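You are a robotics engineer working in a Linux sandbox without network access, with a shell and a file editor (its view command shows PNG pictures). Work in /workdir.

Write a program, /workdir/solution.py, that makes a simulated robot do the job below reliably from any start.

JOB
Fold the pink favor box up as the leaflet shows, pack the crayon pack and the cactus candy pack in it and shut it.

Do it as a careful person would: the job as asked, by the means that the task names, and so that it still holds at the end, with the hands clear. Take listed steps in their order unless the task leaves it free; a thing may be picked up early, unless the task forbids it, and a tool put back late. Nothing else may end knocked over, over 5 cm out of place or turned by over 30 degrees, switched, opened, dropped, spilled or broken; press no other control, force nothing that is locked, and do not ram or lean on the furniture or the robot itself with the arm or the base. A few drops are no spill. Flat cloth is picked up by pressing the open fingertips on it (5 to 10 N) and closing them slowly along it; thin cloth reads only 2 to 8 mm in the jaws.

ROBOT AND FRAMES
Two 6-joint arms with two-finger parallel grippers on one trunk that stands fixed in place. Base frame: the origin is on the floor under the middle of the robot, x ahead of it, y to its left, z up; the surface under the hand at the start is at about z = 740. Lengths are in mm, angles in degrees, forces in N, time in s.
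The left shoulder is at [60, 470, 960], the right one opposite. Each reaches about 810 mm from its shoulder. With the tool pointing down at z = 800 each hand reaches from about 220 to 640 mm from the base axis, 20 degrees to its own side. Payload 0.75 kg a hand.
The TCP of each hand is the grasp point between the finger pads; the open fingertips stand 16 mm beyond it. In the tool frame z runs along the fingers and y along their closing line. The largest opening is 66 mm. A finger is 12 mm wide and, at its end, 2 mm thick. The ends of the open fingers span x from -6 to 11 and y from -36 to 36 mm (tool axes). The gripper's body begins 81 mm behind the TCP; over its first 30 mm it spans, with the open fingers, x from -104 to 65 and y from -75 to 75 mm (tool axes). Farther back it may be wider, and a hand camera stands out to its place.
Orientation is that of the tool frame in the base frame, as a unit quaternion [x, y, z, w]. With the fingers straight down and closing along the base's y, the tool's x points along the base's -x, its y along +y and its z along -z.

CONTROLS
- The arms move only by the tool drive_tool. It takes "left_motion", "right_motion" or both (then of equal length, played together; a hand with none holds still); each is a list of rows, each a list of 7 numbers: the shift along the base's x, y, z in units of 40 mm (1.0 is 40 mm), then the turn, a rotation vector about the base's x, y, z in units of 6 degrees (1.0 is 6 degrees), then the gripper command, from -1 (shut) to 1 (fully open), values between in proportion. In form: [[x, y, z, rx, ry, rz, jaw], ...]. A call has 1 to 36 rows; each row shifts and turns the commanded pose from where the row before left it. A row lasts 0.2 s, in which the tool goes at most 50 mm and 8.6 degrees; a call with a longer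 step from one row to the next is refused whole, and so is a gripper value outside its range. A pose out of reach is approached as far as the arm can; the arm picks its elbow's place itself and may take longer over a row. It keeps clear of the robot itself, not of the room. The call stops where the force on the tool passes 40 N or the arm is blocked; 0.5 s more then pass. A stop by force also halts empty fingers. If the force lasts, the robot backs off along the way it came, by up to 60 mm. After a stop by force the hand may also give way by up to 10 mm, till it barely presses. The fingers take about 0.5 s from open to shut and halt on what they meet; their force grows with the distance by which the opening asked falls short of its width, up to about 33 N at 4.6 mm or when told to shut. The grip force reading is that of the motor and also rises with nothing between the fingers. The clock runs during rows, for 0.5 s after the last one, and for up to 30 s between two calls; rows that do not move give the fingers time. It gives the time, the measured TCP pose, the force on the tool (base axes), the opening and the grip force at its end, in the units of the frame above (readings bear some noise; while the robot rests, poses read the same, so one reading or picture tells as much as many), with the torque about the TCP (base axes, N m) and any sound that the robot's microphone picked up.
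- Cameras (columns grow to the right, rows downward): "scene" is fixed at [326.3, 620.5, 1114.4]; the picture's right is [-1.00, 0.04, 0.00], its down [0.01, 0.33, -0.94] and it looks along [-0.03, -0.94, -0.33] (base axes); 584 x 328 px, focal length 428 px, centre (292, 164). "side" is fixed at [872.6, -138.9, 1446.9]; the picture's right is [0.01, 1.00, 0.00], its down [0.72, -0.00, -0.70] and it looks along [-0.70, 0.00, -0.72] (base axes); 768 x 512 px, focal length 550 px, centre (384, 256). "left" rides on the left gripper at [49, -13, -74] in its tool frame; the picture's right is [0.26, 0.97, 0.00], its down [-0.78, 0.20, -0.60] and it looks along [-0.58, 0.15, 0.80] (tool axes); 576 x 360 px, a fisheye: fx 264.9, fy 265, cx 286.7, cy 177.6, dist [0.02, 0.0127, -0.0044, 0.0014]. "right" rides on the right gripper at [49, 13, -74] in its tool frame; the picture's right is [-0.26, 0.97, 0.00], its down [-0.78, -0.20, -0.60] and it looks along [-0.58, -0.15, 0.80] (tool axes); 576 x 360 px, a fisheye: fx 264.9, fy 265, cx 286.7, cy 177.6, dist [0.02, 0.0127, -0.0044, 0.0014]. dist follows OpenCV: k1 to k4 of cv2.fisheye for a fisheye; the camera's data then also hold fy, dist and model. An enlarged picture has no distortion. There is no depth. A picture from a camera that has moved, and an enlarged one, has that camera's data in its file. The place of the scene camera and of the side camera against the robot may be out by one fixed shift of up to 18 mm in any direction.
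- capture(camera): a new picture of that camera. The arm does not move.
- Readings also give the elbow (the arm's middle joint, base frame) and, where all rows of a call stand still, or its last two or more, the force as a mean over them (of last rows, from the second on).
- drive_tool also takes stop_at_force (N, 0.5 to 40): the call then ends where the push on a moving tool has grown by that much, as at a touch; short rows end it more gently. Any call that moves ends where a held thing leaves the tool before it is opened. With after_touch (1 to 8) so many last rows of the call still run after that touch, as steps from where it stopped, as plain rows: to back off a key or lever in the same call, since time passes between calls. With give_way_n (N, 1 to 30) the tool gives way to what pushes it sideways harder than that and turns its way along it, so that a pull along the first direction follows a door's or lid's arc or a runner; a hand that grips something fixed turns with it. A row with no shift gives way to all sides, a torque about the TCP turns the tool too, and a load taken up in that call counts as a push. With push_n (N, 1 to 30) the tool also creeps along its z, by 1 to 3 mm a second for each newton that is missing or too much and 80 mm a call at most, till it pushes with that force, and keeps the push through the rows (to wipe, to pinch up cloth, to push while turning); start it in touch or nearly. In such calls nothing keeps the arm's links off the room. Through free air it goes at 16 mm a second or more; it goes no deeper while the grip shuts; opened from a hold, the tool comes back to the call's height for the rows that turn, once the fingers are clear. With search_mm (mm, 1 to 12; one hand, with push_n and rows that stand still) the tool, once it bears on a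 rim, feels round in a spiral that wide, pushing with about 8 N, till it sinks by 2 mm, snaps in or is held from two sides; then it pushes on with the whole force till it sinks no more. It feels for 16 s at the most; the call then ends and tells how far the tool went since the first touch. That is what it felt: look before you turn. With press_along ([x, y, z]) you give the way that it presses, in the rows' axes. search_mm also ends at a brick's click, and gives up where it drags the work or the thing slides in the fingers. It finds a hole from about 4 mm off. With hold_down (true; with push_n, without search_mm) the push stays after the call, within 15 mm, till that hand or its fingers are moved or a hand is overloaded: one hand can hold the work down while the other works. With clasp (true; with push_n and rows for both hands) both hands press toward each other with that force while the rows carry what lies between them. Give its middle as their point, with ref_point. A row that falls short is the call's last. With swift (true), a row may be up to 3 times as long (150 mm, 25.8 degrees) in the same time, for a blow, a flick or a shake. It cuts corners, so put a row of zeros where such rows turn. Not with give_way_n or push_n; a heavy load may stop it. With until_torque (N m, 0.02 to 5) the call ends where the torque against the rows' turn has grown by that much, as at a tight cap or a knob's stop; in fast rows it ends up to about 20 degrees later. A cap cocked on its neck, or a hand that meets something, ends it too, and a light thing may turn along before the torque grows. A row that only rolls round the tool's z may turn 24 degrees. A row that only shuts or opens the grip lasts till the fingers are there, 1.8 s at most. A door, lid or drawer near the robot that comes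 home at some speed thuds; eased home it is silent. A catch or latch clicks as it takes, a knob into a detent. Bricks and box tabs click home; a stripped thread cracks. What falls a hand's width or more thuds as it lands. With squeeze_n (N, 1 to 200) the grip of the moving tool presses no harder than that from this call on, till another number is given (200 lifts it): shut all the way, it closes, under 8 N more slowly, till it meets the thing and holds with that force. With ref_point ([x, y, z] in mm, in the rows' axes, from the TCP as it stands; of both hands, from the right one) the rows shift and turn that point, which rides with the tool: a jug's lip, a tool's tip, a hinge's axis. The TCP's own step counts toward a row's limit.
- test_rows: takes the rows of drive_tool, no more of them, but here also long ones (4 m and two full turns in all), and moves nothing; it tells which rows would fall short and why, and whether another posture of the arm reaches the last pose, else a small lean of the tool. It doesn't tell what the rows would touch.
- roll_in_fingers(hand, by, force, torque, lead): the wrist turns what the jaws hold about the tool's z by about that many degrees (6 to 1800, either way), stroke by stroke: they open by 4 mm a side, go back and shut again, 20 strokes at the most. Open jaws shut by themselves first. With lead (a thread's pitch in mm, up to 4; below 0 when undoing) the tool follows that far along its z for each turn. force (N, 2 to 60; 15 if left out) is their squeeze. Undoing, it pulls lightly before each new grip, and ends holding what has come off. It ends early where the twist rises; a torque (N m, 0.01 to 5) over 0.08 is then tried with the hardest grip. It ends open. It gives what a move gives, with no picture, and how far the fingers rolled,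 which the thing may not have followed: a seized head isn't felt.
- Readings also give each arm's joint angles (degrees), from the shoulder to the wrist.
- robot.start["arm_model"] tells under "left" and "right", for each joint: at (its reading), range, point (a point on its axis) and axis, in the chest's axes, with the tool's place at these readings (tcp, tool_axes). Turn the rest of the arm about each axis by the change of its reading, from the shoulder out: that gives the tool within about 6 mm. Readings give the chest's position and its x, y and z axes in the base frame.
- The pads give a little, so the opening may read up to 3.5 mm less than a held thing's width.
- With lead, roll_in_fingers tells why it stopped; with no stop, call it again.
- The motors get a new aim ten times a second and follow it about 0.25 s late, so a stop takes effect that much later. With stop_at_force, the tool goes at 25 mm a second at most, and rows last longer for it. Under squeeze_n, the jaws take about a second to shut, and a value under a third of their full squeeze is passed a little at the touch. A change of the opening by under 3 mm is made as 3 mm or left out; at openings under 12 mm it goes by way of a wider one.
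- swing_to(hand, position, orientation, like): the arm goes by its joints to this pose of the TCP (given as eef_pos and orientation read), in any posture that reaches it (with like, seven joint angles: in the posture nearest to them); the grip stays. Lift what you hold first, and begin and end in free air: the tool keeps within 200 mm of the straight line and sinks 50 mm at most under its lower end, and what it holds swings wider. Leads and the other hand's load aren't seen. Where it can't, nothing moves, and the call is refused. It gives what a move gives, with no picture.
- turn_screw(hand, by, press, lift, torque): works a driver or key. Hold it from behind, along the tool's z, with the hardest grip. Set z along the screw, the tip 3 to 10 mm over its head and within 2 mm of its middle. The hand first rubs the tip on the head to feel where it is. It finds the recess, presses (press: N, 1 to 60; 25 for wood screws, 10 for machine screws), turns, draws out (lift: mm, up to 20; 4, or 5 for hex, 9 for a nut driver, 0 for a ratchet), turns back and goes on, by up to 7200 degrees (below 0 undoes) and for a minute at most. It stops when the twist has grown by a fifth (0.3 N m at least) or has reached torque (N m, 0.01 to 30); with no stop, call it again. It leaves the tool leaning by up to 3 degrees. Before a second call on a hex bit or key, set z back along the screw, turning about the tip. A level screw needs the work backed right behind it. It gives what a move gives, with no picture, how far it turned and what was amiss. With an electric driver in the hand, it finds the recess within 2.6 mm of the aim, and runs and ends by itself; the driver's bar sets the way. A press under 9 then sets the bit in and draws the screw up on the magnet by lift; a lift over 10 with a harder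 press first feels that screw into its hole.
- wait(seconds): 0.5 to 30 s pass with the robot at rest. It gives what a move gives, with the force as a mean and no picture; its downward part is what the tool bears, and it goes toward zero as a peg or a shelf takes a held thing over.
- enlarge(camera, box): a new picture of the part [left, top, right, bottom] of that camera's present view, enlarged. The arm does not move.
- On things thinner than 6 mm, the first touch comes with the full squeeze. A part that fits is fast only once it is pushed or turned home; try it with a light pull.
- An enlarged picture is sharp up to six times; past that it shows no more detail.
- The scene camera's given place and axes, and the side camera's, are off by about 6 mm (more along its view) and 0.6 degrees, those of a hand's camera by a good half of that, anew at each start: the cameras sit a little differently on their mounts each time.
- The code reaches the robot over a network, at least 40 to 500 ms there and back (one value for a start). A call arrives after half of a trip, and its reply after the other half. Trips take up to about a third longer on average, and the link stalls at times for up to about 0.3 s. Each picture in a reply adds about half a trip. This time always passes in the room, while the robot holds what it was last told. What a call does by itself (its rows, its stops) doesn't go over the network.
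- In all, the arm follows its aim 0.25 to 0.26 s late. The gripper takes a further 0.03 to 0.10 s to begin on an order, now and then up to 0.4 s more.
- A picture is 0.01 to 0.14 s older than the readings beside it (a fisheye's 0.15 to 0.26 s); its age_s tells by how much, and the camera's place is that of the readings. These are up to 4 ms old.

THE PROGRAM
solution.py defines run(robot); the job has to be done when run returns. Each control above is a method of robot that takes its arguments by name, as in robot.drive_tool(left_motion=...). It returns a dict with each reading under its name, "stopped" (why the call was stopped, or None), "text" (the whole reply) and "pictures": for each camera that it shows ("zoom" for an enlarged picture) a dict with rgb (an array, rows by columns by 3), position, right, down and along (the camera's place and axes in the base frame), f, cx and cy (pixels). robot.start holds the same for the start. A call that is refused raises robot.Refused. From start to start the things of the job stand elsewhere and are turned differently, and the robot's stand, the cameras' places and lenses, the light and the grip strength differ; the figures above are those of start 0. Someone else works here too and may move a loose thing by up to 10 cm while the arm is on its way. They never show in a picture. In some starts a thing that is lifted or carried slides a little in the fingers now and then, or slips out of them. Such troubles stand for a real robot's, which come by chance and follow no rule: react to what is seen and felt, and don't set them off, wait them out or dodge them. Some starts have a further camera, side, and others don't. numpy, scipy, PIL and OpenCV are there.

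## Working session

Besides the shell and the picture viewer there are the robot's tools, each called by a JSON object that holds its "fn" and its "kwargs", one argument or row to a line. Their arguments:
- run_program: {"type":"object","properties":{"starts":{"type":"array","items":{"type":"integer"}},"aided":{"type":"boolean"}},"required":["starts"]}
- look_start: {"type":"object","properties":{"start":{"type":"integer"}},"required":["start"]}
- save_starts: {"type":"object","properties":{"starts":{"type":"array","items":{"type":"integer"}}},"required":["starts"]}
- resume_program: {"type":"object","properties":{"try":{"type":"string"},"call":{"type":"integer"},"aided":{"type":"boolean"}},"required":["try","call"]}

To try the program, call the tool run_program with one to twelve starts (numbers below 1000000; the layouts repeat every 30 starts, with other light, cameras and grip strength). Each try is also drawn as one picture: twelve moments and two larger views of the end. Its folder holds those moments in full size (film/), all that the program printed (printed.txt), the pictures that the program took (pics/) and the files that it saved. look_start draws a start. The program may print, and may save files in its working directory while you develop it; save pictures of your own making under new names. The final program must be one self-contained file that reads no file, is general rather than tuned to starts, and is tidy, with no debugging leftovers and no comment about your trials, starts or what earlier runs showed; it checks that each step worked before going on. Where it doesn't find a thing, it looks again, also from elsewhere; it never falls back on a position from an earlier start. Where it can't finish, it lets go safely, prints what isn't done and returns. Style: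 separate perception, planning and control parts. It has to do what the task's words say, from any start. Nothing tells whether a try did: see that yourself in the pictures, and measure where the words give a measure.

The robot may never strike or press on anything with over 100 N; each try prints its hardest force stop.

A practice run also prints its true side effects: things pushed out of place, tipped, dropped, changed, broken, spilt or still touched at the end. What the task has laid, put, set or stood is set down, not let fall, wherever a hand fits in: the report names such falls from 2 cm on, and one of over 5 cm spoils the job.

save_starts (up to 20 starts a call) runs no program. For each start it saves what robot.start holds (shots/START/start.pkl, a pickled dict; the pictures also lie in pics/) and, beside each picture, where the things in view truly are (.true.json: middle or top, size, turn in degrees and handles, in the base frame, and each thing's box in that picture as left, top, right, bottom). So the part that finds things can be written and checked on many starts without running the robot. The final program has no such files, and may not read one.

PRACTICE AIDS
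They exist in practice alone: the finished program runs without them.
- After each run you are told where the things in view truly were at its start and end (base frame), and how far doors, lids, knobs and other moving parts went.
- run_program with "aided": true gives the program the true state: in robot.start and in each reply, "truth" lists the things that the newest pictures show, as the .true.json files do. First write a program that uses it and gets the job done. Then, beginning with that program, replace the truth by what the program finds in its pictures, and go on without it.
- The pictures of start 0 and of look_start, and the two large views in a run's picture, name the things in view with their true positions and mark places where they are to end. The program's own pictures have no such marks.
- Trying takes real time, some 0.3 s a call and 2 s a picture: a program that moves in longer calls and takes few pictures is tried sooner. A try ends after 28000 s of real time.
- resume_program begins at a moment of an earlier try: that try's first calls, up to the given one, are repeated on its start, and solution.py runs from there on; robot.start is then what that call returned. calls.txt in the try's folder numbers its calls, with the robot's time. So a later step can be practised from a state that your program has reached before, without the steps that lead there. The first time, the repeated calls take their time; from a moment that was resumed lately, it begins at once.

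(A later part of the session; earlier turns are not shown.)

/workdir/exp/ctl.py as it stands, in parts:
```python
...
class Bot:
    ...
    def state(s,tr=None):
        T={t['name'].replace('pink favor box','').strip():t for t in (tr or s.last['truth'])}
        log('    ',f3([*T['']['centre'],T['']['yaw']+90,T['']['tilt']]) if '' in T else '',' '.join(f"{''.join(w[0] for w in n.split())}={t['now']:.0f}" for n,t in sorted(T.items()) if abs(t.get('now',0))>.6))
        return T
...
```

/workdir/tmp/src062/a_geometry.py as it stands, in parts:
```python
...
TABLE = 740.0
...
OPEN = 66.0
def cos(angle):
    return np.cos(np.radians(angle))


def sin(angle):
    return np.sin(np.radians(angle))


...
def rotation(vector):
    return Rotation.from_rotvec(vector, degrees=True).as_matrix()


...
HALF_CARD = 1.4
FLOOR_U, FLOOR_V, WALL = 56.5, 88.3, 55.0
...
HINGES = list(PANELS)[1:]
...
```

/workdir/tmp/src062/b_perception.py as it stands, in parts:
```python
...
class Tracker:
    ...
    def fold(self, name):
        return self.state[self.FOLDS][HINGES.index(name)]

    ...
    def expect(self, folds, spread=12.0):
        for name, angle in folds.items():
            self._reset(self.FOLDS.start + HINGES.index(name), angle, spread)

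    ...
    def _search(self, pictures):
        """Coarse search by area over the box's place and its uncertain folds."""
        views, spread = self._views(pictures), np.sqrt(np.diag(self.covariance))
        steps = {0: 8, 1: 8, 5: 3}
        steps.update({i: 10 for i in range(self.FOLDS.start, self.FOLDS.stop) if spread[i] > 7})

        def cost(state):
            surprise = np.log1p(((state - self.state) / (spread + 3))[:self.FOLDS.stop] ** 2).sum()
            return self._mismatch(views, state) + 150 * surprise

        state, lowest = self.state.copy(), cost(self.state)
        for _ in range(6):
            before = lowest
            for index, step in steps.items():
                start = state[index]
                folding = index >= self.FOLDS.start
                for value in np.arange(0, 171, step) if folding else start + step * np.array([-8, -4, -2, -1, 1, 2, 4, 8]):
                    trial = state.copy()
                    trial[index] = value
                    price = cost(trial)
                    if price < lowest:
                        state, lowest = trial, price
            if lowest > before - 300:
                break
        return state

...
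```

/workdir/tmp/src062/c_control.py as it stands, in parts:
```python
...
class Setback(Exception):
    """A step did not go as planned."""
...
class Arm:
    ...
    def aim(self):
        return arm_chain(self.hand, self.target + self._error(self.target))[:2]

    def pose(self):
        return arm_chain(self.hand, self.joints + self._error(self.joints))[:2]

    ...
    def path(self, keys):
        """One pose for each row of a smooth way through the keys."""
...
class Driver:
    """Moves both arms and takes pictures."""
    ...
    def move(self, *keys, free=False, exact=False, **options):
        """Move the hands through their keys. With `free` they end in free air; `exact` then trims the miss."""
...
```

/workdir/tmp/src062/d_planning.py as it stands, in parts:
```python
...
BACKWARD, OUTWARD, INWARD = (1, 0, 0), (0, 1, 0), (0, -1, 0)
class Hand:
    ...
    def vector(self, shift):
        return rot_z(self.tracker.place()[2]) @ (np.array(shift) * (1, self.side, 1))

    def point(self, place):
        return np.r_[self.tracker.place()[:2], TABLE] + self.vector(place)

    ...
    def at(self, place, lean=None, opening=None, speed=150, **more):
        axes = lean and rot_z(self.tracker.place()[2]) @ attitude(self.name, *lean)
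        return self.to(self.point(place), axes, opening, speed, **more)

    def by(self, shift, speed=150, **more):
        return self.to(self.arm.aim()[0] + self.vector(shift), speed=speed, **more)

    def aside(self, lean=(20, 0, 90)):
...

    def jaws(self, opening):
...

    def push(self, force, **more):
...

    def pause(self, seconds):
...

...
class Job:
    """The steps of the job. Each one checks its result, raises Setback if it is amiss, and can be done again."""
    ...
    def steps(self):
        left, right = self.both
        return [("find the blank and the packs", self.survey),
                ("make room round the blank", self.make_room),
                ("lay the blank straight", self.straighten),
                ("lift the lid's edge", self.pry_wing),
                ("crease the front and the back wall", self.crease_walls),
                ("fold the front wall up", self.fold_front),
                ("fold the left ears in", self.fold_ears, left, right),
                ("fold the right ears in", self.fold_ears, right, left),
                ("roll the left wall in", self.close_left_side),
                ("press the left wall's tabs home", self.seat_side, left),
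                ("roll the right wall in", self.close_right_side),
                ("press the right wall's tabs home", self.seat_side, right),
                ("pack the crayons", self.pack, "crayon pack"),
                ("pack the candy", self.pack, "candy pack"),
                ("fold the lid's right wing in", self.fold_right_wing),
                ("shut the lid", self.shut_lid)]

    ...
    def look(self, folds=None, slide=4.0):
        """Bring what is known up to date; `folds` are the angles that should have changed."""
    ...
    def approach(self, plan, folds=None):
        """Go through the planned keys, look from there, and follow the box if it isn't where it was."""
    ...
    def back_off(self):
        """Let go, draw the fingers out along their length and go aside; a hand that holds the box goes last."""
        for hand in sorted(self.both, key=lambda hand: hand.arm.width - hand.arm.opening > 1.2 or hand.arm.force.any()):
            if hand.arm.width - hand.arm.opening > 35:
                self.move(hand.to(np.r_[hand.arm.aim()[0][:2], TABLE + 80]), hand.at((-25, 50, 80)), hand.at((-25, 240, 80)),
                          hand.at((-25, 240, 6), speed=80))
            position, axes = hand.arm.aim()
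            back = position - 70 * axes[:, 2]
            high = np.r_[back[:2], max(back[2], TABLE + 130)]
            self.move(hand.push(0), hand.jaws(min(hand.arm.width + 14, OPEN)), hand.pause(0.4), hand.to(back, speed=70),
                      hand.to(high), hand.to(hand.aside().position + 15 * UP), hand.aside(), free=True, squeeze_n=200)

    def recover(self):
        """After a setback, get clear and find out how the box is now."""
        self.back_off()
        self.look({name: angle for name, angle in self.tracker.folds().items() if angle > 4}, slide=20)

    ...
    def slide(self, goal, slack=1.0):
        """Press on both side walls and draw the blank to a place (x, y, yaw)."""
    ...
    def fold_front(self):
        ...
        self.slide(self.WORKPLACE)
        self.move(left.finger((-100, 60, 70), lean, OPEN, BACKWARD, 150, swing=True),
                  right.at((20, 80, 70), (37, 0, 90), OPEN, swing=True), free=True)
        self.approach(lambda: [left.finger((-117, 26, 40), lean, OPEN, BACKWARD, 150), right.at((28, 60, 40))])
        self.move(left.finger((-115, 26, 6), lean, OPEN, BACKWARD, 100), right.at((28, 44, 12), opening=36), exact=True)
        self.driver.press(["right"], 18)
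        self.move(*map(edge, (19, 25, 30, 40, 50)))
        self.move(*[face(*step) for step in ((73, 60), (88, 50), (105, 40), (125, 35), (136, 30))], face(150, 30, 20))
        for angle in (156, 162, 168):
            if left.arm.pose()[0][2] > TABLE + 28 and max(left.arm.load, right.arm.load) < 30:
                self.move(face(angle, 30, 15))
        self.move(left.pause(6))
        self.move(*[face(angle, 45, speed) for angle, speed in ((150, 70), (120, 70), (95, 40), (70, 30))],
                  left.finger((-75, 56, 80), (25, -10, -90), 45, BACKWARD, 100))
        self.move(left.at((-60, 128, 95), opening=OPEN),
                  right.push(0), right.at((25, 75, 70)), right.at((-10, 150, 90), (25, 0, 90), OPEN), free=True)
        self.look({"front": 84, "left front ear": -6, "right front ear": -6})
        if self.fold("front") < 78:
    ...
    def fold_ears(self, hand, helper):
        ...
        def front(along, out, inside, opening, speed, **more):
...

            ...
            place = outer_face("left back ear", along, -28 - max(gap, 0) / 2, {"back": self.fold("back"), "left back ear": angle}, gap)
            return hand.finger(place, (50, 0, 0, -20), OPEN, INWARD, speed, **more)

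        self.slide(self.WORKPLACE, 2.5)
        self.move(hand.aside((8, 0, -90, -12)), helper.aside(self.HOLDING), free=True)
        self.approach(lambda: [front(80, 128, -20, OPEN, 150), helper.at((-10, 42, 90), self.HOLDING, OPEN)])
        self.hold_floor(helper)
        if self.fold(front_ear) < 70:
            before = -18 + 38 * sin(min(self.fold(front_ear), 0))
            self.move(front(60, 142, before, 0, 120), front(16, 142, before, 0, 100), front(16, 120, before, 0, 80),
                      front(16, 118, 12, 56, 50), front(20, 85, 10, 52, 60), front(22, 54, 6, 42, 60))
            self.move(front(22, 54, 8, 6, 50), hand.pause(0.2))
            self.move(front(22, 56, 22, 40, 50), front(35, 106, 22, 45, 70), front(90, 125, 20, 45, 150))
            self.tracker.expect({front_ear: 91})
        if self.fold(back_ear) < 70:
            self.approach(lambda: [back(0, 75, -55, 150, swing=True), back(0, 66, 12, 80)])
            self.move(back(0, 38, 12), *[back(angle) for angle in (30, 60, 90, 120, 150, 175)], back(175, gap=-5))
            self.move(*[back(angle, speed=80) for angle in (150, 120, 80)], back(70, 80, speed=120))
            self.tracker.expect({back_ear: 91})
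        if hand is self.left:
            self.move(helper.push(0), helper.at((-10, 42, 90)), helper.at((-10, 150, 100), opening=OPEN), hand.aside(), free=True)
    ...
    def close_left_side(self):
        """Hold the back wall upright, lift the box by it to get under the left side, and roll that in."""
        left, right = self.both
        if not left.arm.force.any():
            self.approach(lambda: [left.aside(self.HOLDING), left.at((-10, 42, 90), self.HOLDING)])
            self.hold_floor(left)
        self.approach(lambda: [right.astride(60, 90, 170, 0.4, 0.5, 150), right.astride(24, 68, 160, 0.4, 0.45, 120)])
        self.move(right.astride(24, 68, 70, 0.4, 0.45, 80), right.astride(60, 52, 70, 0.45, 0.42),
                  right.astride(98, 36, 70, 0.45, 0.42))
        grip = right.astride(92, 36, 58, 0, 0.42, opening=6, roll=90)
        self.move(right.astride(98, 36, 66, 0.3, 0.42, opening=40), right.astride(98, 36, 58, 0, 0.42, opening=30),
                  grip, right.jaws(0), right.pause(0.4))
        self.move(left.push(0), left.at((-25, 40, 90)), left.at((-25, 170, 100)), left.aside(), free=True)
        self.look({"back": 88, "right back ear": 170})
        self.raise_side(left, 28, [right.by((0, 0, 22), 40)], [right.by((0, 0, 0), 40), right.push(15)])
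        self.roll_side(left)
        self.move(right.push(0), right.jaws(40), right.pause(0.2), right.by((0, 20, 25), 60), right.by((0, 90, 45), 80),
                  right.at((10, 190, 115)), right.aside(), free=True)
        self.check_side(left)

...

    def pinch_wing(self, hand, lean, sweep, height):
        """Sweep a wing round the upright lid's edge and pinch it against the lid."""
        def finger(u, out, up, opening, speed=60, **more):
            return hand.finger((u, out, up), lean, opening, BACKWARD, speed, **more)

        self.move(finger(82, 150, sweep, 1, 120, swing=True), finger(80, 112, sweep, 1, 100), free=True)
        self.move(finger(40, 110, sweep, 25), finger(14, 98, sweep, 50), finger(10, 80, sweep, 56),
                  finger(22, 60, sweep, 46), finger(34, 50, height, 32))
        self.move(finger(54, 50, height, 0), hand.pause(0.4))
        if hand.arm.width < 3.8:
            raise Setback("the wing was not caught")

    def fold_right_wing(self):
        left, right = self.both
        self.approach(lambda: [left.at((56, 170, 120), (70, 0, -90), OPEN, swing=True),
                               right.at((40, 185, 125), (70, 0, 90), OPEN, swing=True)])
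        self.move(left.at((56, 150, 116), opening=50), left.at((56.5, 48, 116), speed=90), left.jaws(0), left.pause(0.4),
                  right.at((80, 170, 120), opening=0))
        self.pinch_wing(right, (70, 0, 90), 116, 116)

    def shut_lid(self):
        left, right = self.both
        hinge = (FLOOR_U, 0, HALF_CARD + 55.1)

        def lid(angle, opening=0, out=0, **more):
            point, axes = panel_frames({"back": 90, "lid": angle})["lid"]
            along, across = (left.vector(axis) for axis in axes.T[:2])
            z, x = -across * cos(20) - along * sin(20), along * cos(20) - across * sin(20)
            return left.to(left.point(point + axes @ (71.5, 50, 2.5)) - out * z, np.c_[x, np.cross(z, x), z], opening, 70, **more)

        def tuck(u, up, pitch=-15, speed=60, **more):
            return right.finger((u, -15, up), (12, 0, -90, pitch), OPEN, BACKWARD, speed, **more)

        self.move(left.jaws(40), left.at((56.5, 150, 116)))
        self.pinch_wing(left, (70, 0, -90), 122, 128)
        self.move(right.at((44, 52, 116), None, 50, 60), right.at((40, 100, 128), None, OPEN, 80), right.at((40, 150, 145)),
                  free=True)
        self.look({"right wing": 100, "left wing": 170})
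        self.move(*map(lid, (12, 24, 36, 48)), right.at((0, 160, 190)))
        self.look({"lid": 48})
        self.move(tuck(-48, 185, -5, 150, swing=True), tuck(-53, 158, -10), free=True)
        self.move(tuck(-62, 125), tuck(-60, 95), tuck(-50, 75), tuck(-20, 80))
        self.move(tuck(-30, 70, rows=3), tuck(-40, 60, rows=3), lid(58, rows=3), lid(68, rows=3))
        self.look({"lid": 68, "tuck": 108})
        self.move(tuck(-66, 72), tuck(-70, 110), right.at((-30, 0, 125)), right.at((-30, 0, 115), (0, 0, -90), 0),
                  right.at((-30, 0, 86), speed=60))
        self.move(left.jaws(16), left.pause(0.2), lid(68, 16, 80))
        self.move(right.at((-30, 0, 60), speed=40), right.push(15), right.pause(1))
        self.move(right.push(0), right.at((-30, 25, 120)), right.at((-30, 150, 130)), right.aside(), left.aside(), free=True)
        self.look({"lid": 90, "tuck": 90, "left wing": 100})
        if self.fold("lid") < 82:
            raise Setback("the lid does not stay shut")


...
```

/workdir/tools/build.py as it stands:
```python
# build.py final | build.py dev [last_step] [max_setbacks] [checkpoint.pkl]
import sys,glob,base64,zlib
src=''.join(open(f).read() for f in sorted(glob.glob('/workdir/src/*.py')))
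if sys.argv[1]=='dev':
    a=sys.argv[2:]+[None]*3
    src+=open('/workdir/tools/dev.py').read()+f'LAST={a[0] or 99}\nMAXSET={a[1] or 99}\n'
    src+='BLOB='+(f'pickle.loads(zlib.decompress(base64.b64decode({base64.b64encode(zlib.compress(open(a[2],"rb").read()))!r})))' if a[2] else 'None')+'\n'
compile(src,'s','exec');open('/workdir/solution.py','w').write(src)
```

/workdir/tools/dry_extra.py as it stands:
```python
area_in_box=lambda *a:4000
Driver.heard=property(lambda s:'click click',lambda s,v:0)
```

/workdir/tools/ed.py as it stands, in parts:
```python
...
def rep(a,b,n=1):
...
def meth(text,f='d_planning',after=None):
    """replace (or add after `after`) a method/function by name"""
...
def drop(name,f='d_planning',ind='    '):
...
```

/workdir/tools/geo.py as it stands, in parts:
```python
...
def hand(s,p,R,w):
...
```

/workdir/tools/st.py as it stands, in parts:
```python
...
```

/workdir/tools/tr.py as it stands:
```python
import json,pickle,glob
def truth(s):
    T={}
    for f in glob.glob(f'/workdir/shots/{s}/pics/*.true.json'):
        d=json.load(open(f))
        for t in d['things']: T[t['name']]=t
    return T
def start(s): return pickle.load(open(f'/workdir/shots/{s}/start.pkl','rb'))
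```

```bash
cd /workdir; cat > tmp/p4.py <<'E'
import sys; sys.path.insert(0,'tools')
from ed import *
rep('''for angle in (156, 162, 168):
            if left.arm.pose()[0][2] > TABLE + 28 and''','''for angle in (155, 160):
            if left.arm.pose()[0][2] > TABLE + 29 and''')
rep('''            before = -18 + 38 * sin(min(self.fold(front_ear), 0))
            self.move(front(60, 142, before, 0, 120), front(16, 142, before, 0, 100), front(16, 120, before, 0, 80),
''','''            self.move(front(65, 88, -36, 0, 120), front(18, 88, -36, 0, 100), front(17, 116, -24, 0, 80),
''')
rep('''            self.move(front(22, 56, 22, 40, 50)''','''            if hand.arm.width > 11:
                raise Setback("the ear has jammed")
            self.move(front(22, 56, 22, 40, 50)''')
rep('''                folding = index >= self.FOLDS.start
                for value in np.arange(0, 171, step) if folding else start + step * np.array([-8, -4, -2, -1, 1, 2, 4, 8]):
''','''                values = start + step * np.array([-8, -4, -2, -1, 1, 2, 4, 8])
                if index >= self.FOLDS.start:
                    values = np.arange(-90 if "front ear" in HINGES[index - self.FOLDS.start] else 0, 171, step)
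                for value in values:
''')
rep('''                start = state[index]
                values = start +''','''                values = state[index] +''')
rep('''if angle > 4}, slide=20)''','''if abs(angle) > 4 or "ear" in name or "wing" in name}, slide=20)''')
rep('''        if not left.arm.force.any():
''','''        if not left.arm.force.any():
            self.slide(self.WORKPLACE, 2.5)
            self.move(right.aside(), free=True)
''')
rep('''                  grip, right.jaws(0), right.pause(0.4))''','''                  grip, right.jaws(0), right.pause(0.4), left.push(12))''')
rep('''hand.jaws(min(hand.arm.width + 14, OPEN))''','''hand.jaws(np.clip(hand.arm.width + 12, 38, OPEN))''')
rep('''        self.approach(lambda: [left.aside(self.HOLDING)''' if False else '''                ("fold the lid's right wing in", self.fold_right_wing),''','''                ("fold the lid's wings in", self.fold_wings),''')
meth('''
    def with_lid(self, key, angle):
        """A key for the upright lid, carried along as the lid is lowered by `angle`."""
        hinge, turn = self.point((FLOOR_U, 0, HALF_CARD + WALL)), rotation(-self.side * angle * self.vector(OUTWARD))
        key.position, key.axes = hinge + turn @ (key.position - hinge), turn @ key.axes
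        return key
''',after='astride')
meth('''
    def pinch_wing(self, hand, lean, sweep, height):
        """Sweep a wing round the lid's edge and pinch it against the lid.

        The box first turns along in the other hand's grip, so the finger follows it until the wing gives.
        """
        wing = f"{hand.name} wing"

        def finger(u, out, opening, speed=60, up=sweep, **more):
            return hand.with_lid(hand.finger((u, out, up), lean, opening, BACKWARD, speed, **more), self.fold("lid"))

        for _ in range(3):
            inward, pinch = [finger(22, 60, 46), finger(34, 50, 32, up=height)], finger(54, 50, 0, up=height)
            if self.fold(wing) < 55:
                self.move(finger(82, 150, 1, 120, swing=True), finger(80, 112, 1, 100), free=True)
                self.move(finger(48, 111, 20), finger(20, 104, 48))
                for _ in range(3):
                    self.look({wing: 45}, slide=10)
                    if (hand.arm.aim()[0] - finger(26, 102, 48).position) @ hand.vector(BACKWARD) < 4:
                        break
                    self.move(finger(24, 102, 48))
            else:
                self.move(finger(22, 150, 52, 120, swing=True), free=True)
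            self.move(finger(18, 90, 54), finger(16, 77, 56), *inward)
            self.move(pinch, hand.pause(0.4))
            if 3.8 < hand.arm.width < 9:
                return
            self.move(hand.jaws(40), hand.by((0, 110, 10), 80), free=True)
            self.look({wing: 45}, slide=10)
        raise Setback("the wing was not caught")
''')
drop('fold_right_wing')
meth('''
    def fold_wings(self):
        """Each hand holds the lid while the other folds a wing; the left one keeps its pinch."""
        left, right = self.both
        self.approach(lambda: [left.at((56, 170, 120), (70, 0, -90), OPEN, swing=True),
                               right.at((40, 185, 125), (70, 0, 90), OPEN, swing=True)])
        if self.fold("left wing") > 55:
            self.move(right.at((0, 130, 60), (40,), 0, swing=True), right.at((0, 94, 35), speed=60), free=True)
            self.pinch_wing(left, (70, 0, -90), 122, 128)
        else:
            self.move(left.at((56, 150, 116), opening=50), left.at((56.5, 48, 116), speed=90), left.jaws(0), left.pause(0.4),
                      right.at((80, 170, 120), opening=0))
            if not 0.8 < left.arm.width < 4:
                raise Setback("the lid is not in the fingers")
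            self.pinch_wing(right, (70, 0, 90), 116, 116)
            self.move(left.jaws(40), left.by((0, 105, 0)), free=True)
            self.look({"right wing": 170}, slide=10)
            self.pinch_wing(left, (70, 0, -90), 122, 128)
            self.move(right.by((-10, 2, 0), 60, opening=50), right.by((-14, 50, 12), 80, opening=OPEN))
        self.move(right.at((40, 150, 145), opening=OPEN), free=True)
        self.look({"right wing": 100, "left wing": 170}, slide=10)
''',after='pinch_wing')
meth('''
    def shut_lid(self):
        """Tilt the lid, bend its flap under, lower it so that the flap dips behind the front wall, and press it down."""
        left, right = self.both

        def lid(angle, opening=0, out=0, **more):
            return left.with_lid(left.at((54, 50 + out * cos(20), 128 + out * sin(20)), (70, 0, -90), opening, 70, **more), angle)

        def tuck(u, up, pitch=-15, speed=60, **more):
            return right.finger((u, -15, up), (12, 0, -90, pitch), OPEN, BACKWARD, speed, **more)

        if left.arm.opening > 0:
            self.fold_wings()
        self.move(*map(lid, np.linspace(self.fold("lid"), 48, 5)[1:]), right.at((0, 160, 190)))
        self.look({"lid": 48})
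        self.move(tuck(-48, 185, -5, 150, swing=True), tuck(-53, 158, -10), free=True)
        self.move(tuck(-62, 125), tuck(-60, 95), tuck(-50, 75), tuck(-20, 80))
        self.move(tuck(-30, 70, rows=3), tuck(-40, 60, rows=3), lid(58, rows=3), lid(68, rows=3))
        self.look({"lid": 68, "tuck": 108})
        if self.fold("tuck") < 95:
            raise Setback("the flap is not behind the front wall")
        self.move(tuck(-66, 72), tuck(-70, 110), right.at((-30, 0, 125)), right.at((-30, 0, 115), (0, 0, -90), 0),
                  right.at((-30, 0, 86), speed=60))
        self.move(left.jaws(16), left.pause(0.2), lid(68, 16, 80))
        self.move(right.at((-30, 0, 60), speed=40), right.push(15), right.pause(1))
        self.move(right.push(0), right.at((-30, 25, 120)), right.at((-30, 150, 130)), right.aside(), left.aside(), free=True)
        self.look({"lid": 90, "tuck": 90, "left wing": 100})
        if self.fold("lid") < 82:
            raise Setback("the lid does not stay shut")
''')
E
python3 tmp/p4.py; cat >> tools/dry_extra.py <<'E'
_fw=Job.fold_wings
class Wd(float):
    def __lt__(s,o): return True
    def __gt__(s,o): return o<10
_pl=Driver._play
def _p2(s,*a):
    _pl(s,*a)
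    for x in s.arms.values(): x.width=Wd(x.width)
_p2.__code__=_p2.__code__.replace(co_name='_play'); Driver._play=_p2
_st=Job.steps
def again(s,l): s.tracker.expect({'lid':l,'left wing':103,'right wing':103,'tuck':60}); print('again',l); s.shut_lid()
Job.steps=lambda s:_st(s)+[('',again,s,25),('',again,s,50)]
E
(python3 tools/dry2.py 6 7 10 > tmp/d3.txt &  python3 tools/dry2.py 14 17 10; wait; cat tmp/d3.txt) 2>&1 | cut -c1-170
```

```text
start 10
  shut_lid+15 r.rail/tuck=-1 r.wrist/tuck=6
  shut_lid+16 r.rail/tuck=-1 r.wrist/tuck=-1
again 25
again 50
  t 638
start 10
  fold_ears+17 l.rail/plate=5
  fold_ears+17 r.rail/plate=5
  t 261
```

```bash
cd /workdir; sed -i 's/front(18, 88, -36, 0, 100), front(17, 116/front(25, 88, -36, 0, 100), front(21, 116/' src/d_planning.py; python3 tools/build.py dev 30 4
```

```text
(no output)
```

{"fn": "run_program", "kwargs": {
  "starts": [1,6,8,13,15,16,17,18,19,33],
  "aided": true
}}

```text
start 1: the program ran to its end; ended at 690 s after 363 calls; force stops 0; side effects: none; picture: runs/063_start1/film.png
truly, at the start (base frame, mm): pink favor box middle [344.0, 13.0, 741.0], turned -87.0 degrees; crayon pack middle [562.0, 202.0, 749.0], turned 3.0 degrees; pink favor box inside top [348.0, 13.0, 743.0], turned -87.0 degrees; cactus candy pack middle [380.0, -244.0, 750.0], turned 105.0 degrees; pink favor box right inner wall middle [352.0, -164.0, 741.0], turned to 0.0 degrees (shut 90.0, open 0.0); pink favor box right wall top middle [351.0, -134.0, 741.0], turned to 0.0 degrees (shut 90.0, open 0.0); pink favor box right outer wall middle [349.0, -103.0, 741.0], turned to -0.0 degrees (shut 90.0, open 0.0); pink favor box right back ear middle [432.0, -93.0, 741.0], turned to 0.0 degrees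 (shut 90.0, open 0.0); pink favor box left outer wall middle [339.0, 128.0, 741.0], turned to -0.0 degrees (shut 90.0, open 0.0); pink favor box left wall top middle [337.0, 159.0, 741.0], turned to 0.0 degrees (shut 90.0, open 0.0); pink favor box left back ear middle [422.0, 126.0, 741.0], turned to 0.0 degrees (shut 90.0, open 0.0); pink favor box left front ear middle [256.0, 118.0, 741.0], turned to -0.0 degrees (shut 90.0, open 0.0); pink favor box left inner wall middle [336.0, 190.0, 741.0], turned to 0.0 degrees (shut 90.0, open 0.0); pink favor box right front ear middle [267.0, -101.0, 741.0], turned to -0.0 degrees (shut 90.0, open 0.0); pink favor box front wall middle [261.0, 9.0, 741.0], turned to 0.0 degrees (shut 90.0, open 0.0); pink favor box back wall middle [428.0, 16.0, 741.0], turned to -0.0 degrees (shut 90.0, open 0.0)
truly, at the end (base frame, mm): pink favor box middle [371.0, -9.0, 741.0], turned -78.0 degrees; crayon pack middle [369.0, 28.0, 752.0], turned 8.0 degrees; pink favor box inside top [375.0, -8.0, 743.0], turned -78.0 degrees; pink favor box right wall top middle [388.0, -92.0, 796.0], turned to 92.4 degrees (shut 90.0, open 0.0); pink favor box left wall top middle [353.0, 75.0, 796.0], turned to 91.7 degrees (shut 90.0, open 0.0); pink favor box right outer wall middle [389.0, -95.0, 769.0], turned to 89.5 degrees (shut 90.0, open 0.0); pink favor box left back ear middle [383.0, 81.0, 767.0], turned to 89.5 degrees (shut 90.0, open 0.0); pink favor box left outer wall middle [352.0, 78.0, 769.0], turned to 89.5 degrees (shut 90.0, open 0.0); pink favor box right inner wall middle [388.0, -88.0, 769.0], turned to 86.9 degrees (shut 90.0, open 0.0); pink favor box right lid wing middle [386.0, -80.0, 775.0], turned to 103.3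 degrees (shut 90.0, open 0.0); pink favor box left inner wall middle [354.0, 71.0, 769.0], turned to 87.6 degrees (shut 90.0, open 0.0); pink favor box left lid wing middle [356.0, 62.0, 775.0], turned to 103.3 degrees (shut 90.0, open 0.0); pink favor box right back ear middle [419.0, -86.0, 767.0], turned to 89.5 degrees (shut 90.0, open 0.0); pink favor box left front ear middle [322.0, 68.0, 768.0], turned to 89.5 degrees (shut 90.0, open 0.0); pink favor box lid middle [371.0, -9.0, 794.0], turned to 91.2 degrees (shut 90.0, open 0.0); pink favor box front wall middle [315.0, -21.0, 769.0], turned to 89.2 degrees (shut 90.0, open 0.0)
truly, parts that move: pink favor box right inner wall turns from 90 (shut) to 0 (open) degrees: 0 at the start, 0 to 109.5 on the way, 86.9 at the end; pink favor box right wall top turns from 90 (shut) to 0 (open) degrees: 0 at the start, 0 to 98.7 on the way, 92.4 at the end; pink favor box right outer wall turns from 90 (shut) to 0 (open) degrees: -0 at the start, -0 to 90.8 on the way, 89.5 at the end; pink favor box right back ear turns from 90 (shut) to 0 (open) degrees: 0 at the start, 0 to 172 on the way, 89.5 at the end; pink favor box left outer wall turns from 90 (shut) to 0 (open) degrees: -0 at the start, -0 to 90.7 on the way, 89.5 at the end; pink favor box left wall top turns from 90 (shut) to 0 (open) degrees: 0 at the start, 0 to 98 on the way, 91.7 at the end; pink favor box left back ear turns from 90 (shut) to 0 (open) degrees: 0 at the start, 0 to 172 on the way, 89.5 at the end; pink favor box left front ear turns from 90 (shut) to 0 (open) degrees: -0 at the start, -22.5 to 172 on the way, 89.5 at the end

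start 6: the program ran to its end; ended at 610 s after 359 calls; force stops 0; side effects: none; picture: runs/063_start6/film.png
truly, at the start (base frame, mm): pink favor box middle [281.0, -145.0, 741.0], turned -76.0 degrees; crayon pack middle [309.0, 192.0, 749.0], turned 128.0 degrees; pink favor box inside top [285.0, -144.0, 743.0], turned -76.0 degrees; cactus candy pack middle [394.0, -356.0, 750.0], turned -167.0 degrees; pink favor box left outer wall middle [254.0, -32.0, 741.0], turned to -0.0 degrees (shut 90.0, open 0.0); pink favor box left wall top middle [246.0, -2.0, 741.0], turned to 0.0 degrees (shut 90.0, open 0.0); pink favor box left back ear middle [335.0, -19.0, 741.0], turned to 0.0 degrees (shut 90.0, open 0.0); pink favor box left inner wall middle [239.0, 27.0, 741.0], turned to 0.0 degrees (shut 90.0, open 0.0); pink favor box left front ear middle [175.0, -58.0, 741.0], turned to -0.0 degrees (shut 90.0, open 0.0); pink favor box left lid wing middle [421.0, -11.0, 741.0], turned to 0.0 degrees (shut 90.0, open 0.0); pink favor box back wall middle [363.0, -125.0, 741.0], turned to -0.0 degrees (shut 90.0, open 0.0); pink favor box right inner wall middle [323.0, -317.0, 741.0], turned to 0.0 degrees (shut 90.0, open 0.0); pink favor box right wall top middle [316.0, -288.0, 741.0], turned to 0.0 degrees (shut 90.0, open 0.0); pink favor box right outer wall middle [309.0, -258.0, 741.0], turned to -0.0 degrees (shut 90.0, open 0.0); pink favor box front wall middle [200.0, -165.0, 741.0], turned to 0.0 degrees (shut 90.0, open 0.0); pink favor box lid middle [443.0, -105.0, 741.0], turned to -0.0 degrees (shut 90.0, open 0.0)
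truly, at the end (base frame, mm): pink favor box middle [398.0, 6.0, 741.0], turned -83.0 degrees; crayon pack middle [401.0, 41.0, 752.0], turned -173.0 degrees; pink favor box inside top [402.0, 6.0, 743.0], turned -83.0 degrees; pink favor box right wall top middle [409.0, -79.0, 796.0], turned to 93.3 degrees (shut 90.0, open 0.0); pink favor box left wall top middle [387.0, 90.0, 796.0], turned to 91.6 degrees (shut 90.0, open 0.0); pink favor box right outer wall middle [409.0, -82.0, 769.0], turned to 89.5 degrees (shut 90.0, open 0.0); pink favor box right front ear middle [377.0, -83.0, 768.0], turned to 89.5 degrees (shut 90.0, open 0.0); pink favor box left outer wall middle [387.0, 94.0, 769.0], turned to 89.5 degrees (shut 90.0, open 0.0); pink favor box right inner wall middle [409.0, -75.0, 769.0], turned to 86.0 degrees (shut 90.0, open 0.0); pink favor box left back ear middle [418.0, 94.0, 767.0], turned to 89.5 degrees (shut 90.0, open 0.0); pink favor box right lid wing middle [407.0, -66.0, 775.0], turned to 103.3 degrees (shut 90.0, open 0.0); pink favor box left inner wall middle [388.0, 87.0, 769.0], turned to 87.6 degrees (shut 90.0, open 0.0); pink favor box right back ear middle [440.0, -75.0, 767.0], turned to 89.5 degrees (shut 90.0, open 0.0); pink favor box left lid wing middle [389.0, 78.0, 775.0], turned to 103.3 degrees (shut 90.0, open 0.0); pink favor box lid middle [399.0, 6.0, 794.0], turned to 91.2 degrees (shut 90.0, open 0.0); pink favor box front wall middle [342.0, -1.0, 769.0], turned to 89.2 degrees (shut 90.0, open 0.0)
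truly, parts that move: pink favor box left outer wall turns from 90 (shut) to 0 (open) degrees: -0 at the start, -0 to 90.6 on the way, 89.5 at the end; pink favor box left wall top turns from 90 (shut) to 0 (open) degrees: 0 at the start, 0 to 98 on the way, 91.6 at the end; pink favor box left back ear turns from 90 (shut) to 0 (open) degrees: 0 at the start, 0 to 172 on the way, 89.5 at the end; pink favor box left inner wall turns from 90 (shut) to 0 (open) degrees: 0 at the start, 0 to 110.5 on the way, 87.6 at the end; pink favor box left front ear turns from 90 (shut) to 0 (open) degrees: -0 at the start, -25.5 to 172 on the way, 89.5 at the end; pink favor box left lid wing turns from 90 (shut) to 0 (open) degrees: 0 at the start, 0 to 172 on the way, 103.3 at the end; pink favor box back wall turns from 90 (shut) to 0 (open) degrees: -0 at the start, -0 to 92.7 on the way, 91.3 at the end; pink favor box right inner wall turns from 90 (shut) to 0 (open) degrees: 0 at the start, 0 to 104.7 on the way, 86 at the end
1 make_room the candy pack is not in the fingers

start 8: the program ran to its end; ended at 700 s after 366 calls; force stops 0; side effects: none; picture: runs/063_start8/film.png
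truly, at the start (base frame, mm): pink favor box middle [369.0, 68.0, 741.0], turned -102.0 degrees; crayon pack middle [511.0, 283.0, 749.0], turned 101.0 degrees; pink favor box inside top [373.0, 68.0, 743.0], turned -102.0 degrees; cactus candy pack middle [537.0, -167.0, 750.0], turned 69.0 degrees; pink favor box right wall top middle [339.0, -75.0, 741.0], turned to 0.0 degrees (shut 90.0, open 0.0); pink favor box right outer wall middle [345.0, -45.0, 741.0], turned to -0.0 degrees (shut 90.0, open 0.0); pink favor box right inner wall middle [333.0, -105.0, 741.0], turned to 0.0 degrees (shut 90.0, open 0.0); pink favor box right back ear middle [427.0, -56.0, 741.0], turned to 0.0 degrees (shut 90.0, open 0.0); pink favor box left wall top middle [399.0, 212.0, 741.0], turned to 0.0 degrees (shut 90.0, open 0.0); pink favor box left outer wall middle [392.0, 182.0, 741.0], turned to -0.0 degrees (shut 90.0, open 0.0); pink favor box right front ear middle [265.0, -22.0, 741.0], turned to -0.0 degrees (shut 90.0, open 0.0); pink favor box left inner wall middle [405.0, 242.0, 741.0], turned to 0.0 degrees (shut 90.0, open 0.0); pink favor box left front ear middle [310.0, 193.0, 741.0], turned to -0.0 degrees (shut 90.0, open 0.0); pink favor box left back ear middle [472.0, 159.0, 741.0], turned to 0.0 degrees (shut 90.0, open 0.0); pink favor box back wall middle [451.0, 51.0, 741.0], turned to -0.0 degrees (shut 90.0, open 0.0); pink favor box right lid wing middle [513.0, -61.0, 741.0], turned to 0.0 degrees (shut 90.0, open 0.0)
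truly, at the end (base frame, mm): pink favor box middle [398.0, 10.0, 741.0], turned -84.0 degrees; crayon pack middle [396.0, 45.0, 752.0], turned 7.0 degrees; pink favor box inside top [402.0, 11.0, 743.0], turned -84.0 degrees; cactus candy pack middle [404.0, -17.0, 753.0], turned 5.0 degrees; pink favor box right wall top middle [406.0, -75.0, 796.0], turned to 93.2 degrees (shut 90.0, open 0.0); pink favor box left wall top middle [389.0, 95.0, 796.0], turned to 91.2 degrees (shut 90.0, open 0.0); pink favor box right outer wall middle [407.0, -78.0, 769.0], turned to 89.5 degrees (shut 90.0, open 0.0); pink favor box right front ear middle [374.0, -78.0, 768.0], turned to 89.5 degrees (shut 90.0, open 0.0); pink favor box right inner wall middle [406.0, -71.0, 769.0], turned to 86.0 degrees (shut 90.0, open 0.0); pink favor box left outer wall middle [389.0, 98.0, 769.0], turned to 89.5 degrees (shut 90.0, open 0.0); pink favor box right lid wing middle [405.0, -62.0, 775.0], turned to 103.3 degrees (shut 90.0, open 0.0); pink favor box left back ear middle [420.0, 98.0, 767.0], turned to 89.5 degrees (shut 90.0, open 0.0); pink favor box left inner wall middle [390.0, 91.0, 769.0], turned to 88.1 degrees (shut 90.0, open 0.0); pink favor box right back ear middle [437.0, -71.0, 767.0], turned to 89.5 degrees (shut 90.0, open 0.0); pink favor box left lid wing middle [391.0, 82.0, 775.0], turned to 103.3 degrees (shut 90.0, open 0.0); pink favor box left front ear middle [357.0, 92.0, 768.0], turned to 89.5 degrees (shut 90.0, open 0.0)
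truly, parts that move: pink favor box right wall top turns from 90 (shut) to 0 (open) degrees: 0 at the start, 0 to 98.5 on the way, 93.2 at the end; pink favor box right outer wall turns from 90 (shut) to 0 (open) degrees: -0 at the start, -0 to 90.8 on the way, 89.5 at the end; pink favor box right inner wall turns from 90 (shut) to 0 (open) degrees: 0 at the start, 0 to 106.7 on the way, 86 at the end; pink favor box right back ear turns from 90 (shut) to 0 (open) degrees: 0 at the start, 0 to 172 on the way, 89.5 at the end; pink favor box left wall top turns from 90 (shut) to 0 (open) degrees: 0 at the start, -0.1 to 97.8 on the way, 91.2 at the end; pink favor box left outer wall turns from 90 (shut) to 0 (open) degrees: -0 at the start, -0 to 90.6 on the way, 89.5 at the end; pink favor box right front ear turns from 90 (shut) to 0 (open) degrees: -0 at the start, -27.7 to 172 on the way, 89.5 at the end; pink favor box left inner wall turns from 90 (shut) to 0 (open) degrees: 0 at the start, 0 to 110.3 on the way, 88.1 at the end

start 13: the program ran to its end; ended at 699 s after 358 calls; force stops 0; side effects: none; picture: runs/063_start13/film.png
truly, at the start (base frame, mm): pink favor box middle [367.0, -9.0, 741.0], turned -90.0 degrees; crayon pack middle [596.0, 360.0, 749.0], turned -68.0 degrees; pink favor box inside top [371.0, -9.0, 743.0], turned -90.0 degrees; cactus candy pack middle [293.0, -302.0, 750.0], turned -113.0 degrees; pink favor box right front ear middle [285.0, -119.0, 741.0], turned to -0.0 degrees (shut 90.0, open 0.0); pink favor box front wall middle [284.0, -9.0, 741.0], turned to 0.0 degrees (shut 90.0, open 0.0); pink favor box right outer wall middle [368.0, -125.0, 741.0], turned to -0.0 degrees (shut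 90.0, open 0.0); pink favor box right wall top middle [368.0, -156.0, 741.0], turned to 0.0 degrees (shut 90.0, open 0.0); pink favor box right inner wall middle [368.0, -186.0, 741.0], turned to 0.0 degrees (shut 90.0, open 0.0); pink favor box right back ear middle [451.0, -118.0, 741.0], turned to 0.0 degrees (shut 90.0, open 0.0); pink favor box left front ear middle [284.0, 101.0, 741.0], turned to -0.0 degrees (shut 90.0, open 0.0); pink favor box back wall middle [452.0, -8.0, 741.0], turned to -0.0 degrees (shut 90.0, open 0.0); pink favor box left outer wall middle [367.0, 107.0, 741.0], turned to -0.0 degrees (shut 90.0, open 0.0); pink favor box left wall top middle [367.0, 138.0, 741.0], turned to 0.0 degrees (shut 90.0, open 0.0); pink favor box right lid wing middle [535.0, -105.0, 741.0], turned to 0.0 degrees (shut 90.0, open 0.0); pink favor box left back ear middle [449.0, 102.0, 741.0], turned to 0.0 degrees (shut 90.0, open 0.0)
truly, at the end (base frame, mm): pink favor box middle [382.0, -9.0, 741.0], turned -76.0 degrees; crayon pack middle [377.0, 22.0, 752.0], turned -167.0 degrees; pink favor box inside top [386.0, -8.0, 743.0], turned -76.0 degrees; cactus candy pack middle [392.0, -41.0, 753.0], turned -167.0 degrees; pink favor box left wall top middle [361.0, 74.0, 796.0], turned to 91.9 degrees (shut 90.0, open 0.0); pink favor box right wall top middle [403.0, -91.0, 796.0], turned to 92.2 degrees (shut 90.0, open 0.0); pink favor box left back ear middle [391.0, 81.0, 767.0], turned to 89.5 degrees (shut 90.0, open 0.0); pink favor box left outer wall middle [360.0, 77.0, 769.0], turned to 89.5 degrees (shut 90.0, open 0.0); pink favor box right outer wall middle [404.0, -94.0, 769.0], turned to 89.5 degrees (shut 90.0, open 0.0); pink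 favor box left inner wall middle [362.0, 70.0, 769.0], turned to 87.4 degrees (shut 90.0, open 0.0); pink favor box right inner wall middle [403.0, -88.0, 769.0], turned to 87.0 degrees (shut 90.0, open 0.0); pink favor box left lid wing middle [364.0, 61.0, 775.0], turned to 103.3 degrees (shut 90.0, open 0.0); pink favor box right lid wing middle [400.0, -79.0, 775.0], turned to 103.3 degrees (shut 90.0, open 0.0); pink favor box left front ear middle [330.0, 66.0, 768.0], turned to 89.5 degrees (shut 90.0, open 0.0); pink favor box right back ear middle [434.0, -83.0, 767.0], turned to 89.5 degrees (shut 90.0, open 0.0); pink favor box lid middle [383.0, -9.0, 794.0], turned to 91.2 degrees (shut 90.0, open 0.0)
truly, parts that move: pink favor box right front ear turns from 90 (shut) to 0 (open) degrees: -0 at the start, -21.4 to 172 on the way, 89.5 at the end; pink favor box front wall turns from 90 (shut) to 0 (open) degrees: 0 at the start, 0 to 143.9 on the way, 89.2 at the end; pink favor box right outer wall turns from 90 (shut) to 0 (open) degrees: -0 at the start, -0 to 90.8 on the way, 89.5 at the end; pink favor box right wall top turns from 90 (shut) to 0 (open) degrees: 0 at the start, 0 to 98.6 on the way, 92.2 at the end; pink favor box right inner wall turns from 90 (shut) to 0 (open) degrees: 0 at the start, 0 to 108.6 on the way, 87 at the end; pink favor box right back ear turns from 90 (shut) to 0 (open) degrees: 0 at the start, 0 to 172 on the way, 89.5 at the end; pink favor box left front ear turns from 90 (shut) to 0 (open) degrees: -0 at the start, -21.4 to 172 on the way, 89.5 at the end; pink favor box back wall turns from 90 (shut) to 0 (open) degrees: -0 at the start, -0 to 93.9 on the way, 91.2 at the end

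start 15: the program ran to its end; ended at 420 s after 246 calls; force stops 0; side effects: favor box is still touched; picture: runs/063_start15/film.png
truly, at the start (base frame, mm): pink favor box middle [387.0, 31.0, 741.0], turned -64.0 degrees; crayon pack middle [362.0, 348.0, 749.0], turned 52.0 degrees; pink favor box inside top [391.0, 32.0, 743.0], turned -64.0 degrees; cactus candy pack middle [468.0, -226.0, 750.0], turned 151.0 degrees; pink favor box left back ear middle [414.0, 165.0, 741.0], turned to 0.0 degrees (shut 90.0, open 0.0); pink favor box left inner wall middle [311.0, 190.0, 741.0], turned to 0.0 degrees (shut 90.0, open 0.0); pink favor box left wall top middle [324.0, 163.0, 741.0], turned to 0.0 degrees (shut 90.0, open 0.0); pink favor box left outer wall middle [337.0, 135.0, 741.0], turned to -0.0 degrees (shut 90.0, open 0.0); pink favor box right front ear middle [360.0, -104.0, 741.0], turned to -0.0 degrees (shut 90.0, open 0.0); pink favor box left lid wing middle [496.0, 191.0, 741.0], turned to 0.0 degrees (shut 90.0, open 0.0); pink favor box right outer wall middle [437.0, -74.0, 741.0], turned to -0.0 degrees (shut 90.0, open 0.0); pink favor box front wall middle [312.0, -6.0, 741.0], turned to 0.0 degrees (shut 90.0, open 0.0); pink favor box right wall top middle [451.0, -102.0, 741.0], turned to 0.0 degrees (shut 90.0, open 0.0); pink favor box left front ear middle [265.0, 94.0, 741.0], turned to -0.0 degrees (shut 90.0, open 0.0); pink favor box right inner wall middle [464.0, -129.0, 741.0], turned to 0.0 degrees (shut 90.0, open 0.0); pink favor box back wall middle [463.0, 67.0, 741.0], turned to -0.0 degrees (shut 90.0, open 0.0)
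truly, at the end (base frame, mm): pink favor box middle [364.0, 3.0, 741.0], turned -91.0 degrees; crayon pack middle [492.0, 395.0, 749.0], turned 30.0 degrees; pink favor box inside top [368.0, 3.0, 743.0], turned -91.0 degrees; cactus candy pack middle [503.0, -377.0, 750.0], turned 152.0 degrees; pink favor box front wall middle [302.0, 4.0, 768.0], turned to 78.6 degrees (shut 90.0, open 0.0); pink favor box right front ear middle [298.0, -105.0, 767.0], turned to -5.1 degrees (shut 90.0, open 0.0); pink favor box left front ear middle [329.0, 88.0, 772.0], turned to 91.5 degrees (shut 90.0, open 0.0); pink favor box back wall middle [443.0, 1.0, 757.0], turned to 34.2 degrees (shut 90.0, open 0.0); pink favor box left outer wall middle [367.0, 119.0, 742.0], turned to 0.0 degrees (shut 90.0, open 0.0); pink favor box right outer wall middle [361.0, -113.0, 742.0], turned to 0.0 degrees (shut 90.0, open 0.0); pink favor box left back ear middle [430.0, 86.0, 777.0], turned to 90.7 degrees (shut 90.0, open 0.0); pink favor box right wall top middle [361.0, -144.0, 742.0], turned to 0.1 degrees (shut 90.0, open 0.0); pink favor box left wall top middle [367.0, 150.0, 742.0], turned to 0.2 degrees (shut 90.0, open 0.0); pink favor box right inner wall middle [360.0, -174.0, 742.0], turned to -0.0 degrees (shut 90.0, open 0.0); pink favor box right back ear middle [440.0, -109.0, 756.0], turned to 0.0 degrees (shut 90.0, open 0.0); pink favor box left inner wall middle [368.0, 180.0, 742.0], turned to -0.0 degrees (shut 90.0, open 0.0)
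truly, parts that move: pink favor box left back ear turns from 90 (shut) to 0 (open) degrees: 0 at the start, 0 to 172 on the way, 90.7 at the end; pink favor box left inner wall turns from 90 (shut) to 0 (open) degrees: 0 at the start, 0 to 0 on the way, -0 at the end; pink favor box left wall top turns from 90 (shut) to 0 (open) degrees: 0 at the start, 0 to 0.2 on the way, 0.2 at the end; pink favor box left outer wall turns from 90 (shut) to 0 (open) degrees: -0 at the start, -0 to 2.9 on the way, 0 at the end; pink favor box right front ear turns from 90 (shut) to 0 (open) degrees: -0 at the start, -17.5 to 0.1 on the way, -5.1 at the end; pink favor box left lid wing turns from 90 (shut) to 0 (open) degrees: 0 at the start, 0 to 0.1 on the way, 0.1 at the end; pink favor box right outer wall turns from 90 (shut) to 0 (open) degrees: -0 at the start, -0 to 5.4 on the way, 0 at the end; pink favor box front wall turns from 90 (shut) to 0 (open) degrees: 0 at the start, 0 to 142.6 on the way, 78.6 at the end
3 pry_wing the wing lies flat
7 fold_ears a pose was out of reach
7 fold_ears a pose was out of reach
7 fold_ears a pose was out of reach
7 fold_ears a pose was out of reach

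start 16: the program ran to its end; ended at 421 s after 218 calls; force stops 0; side effects: favor box is still touched; picture: runs/063_start16/film.png
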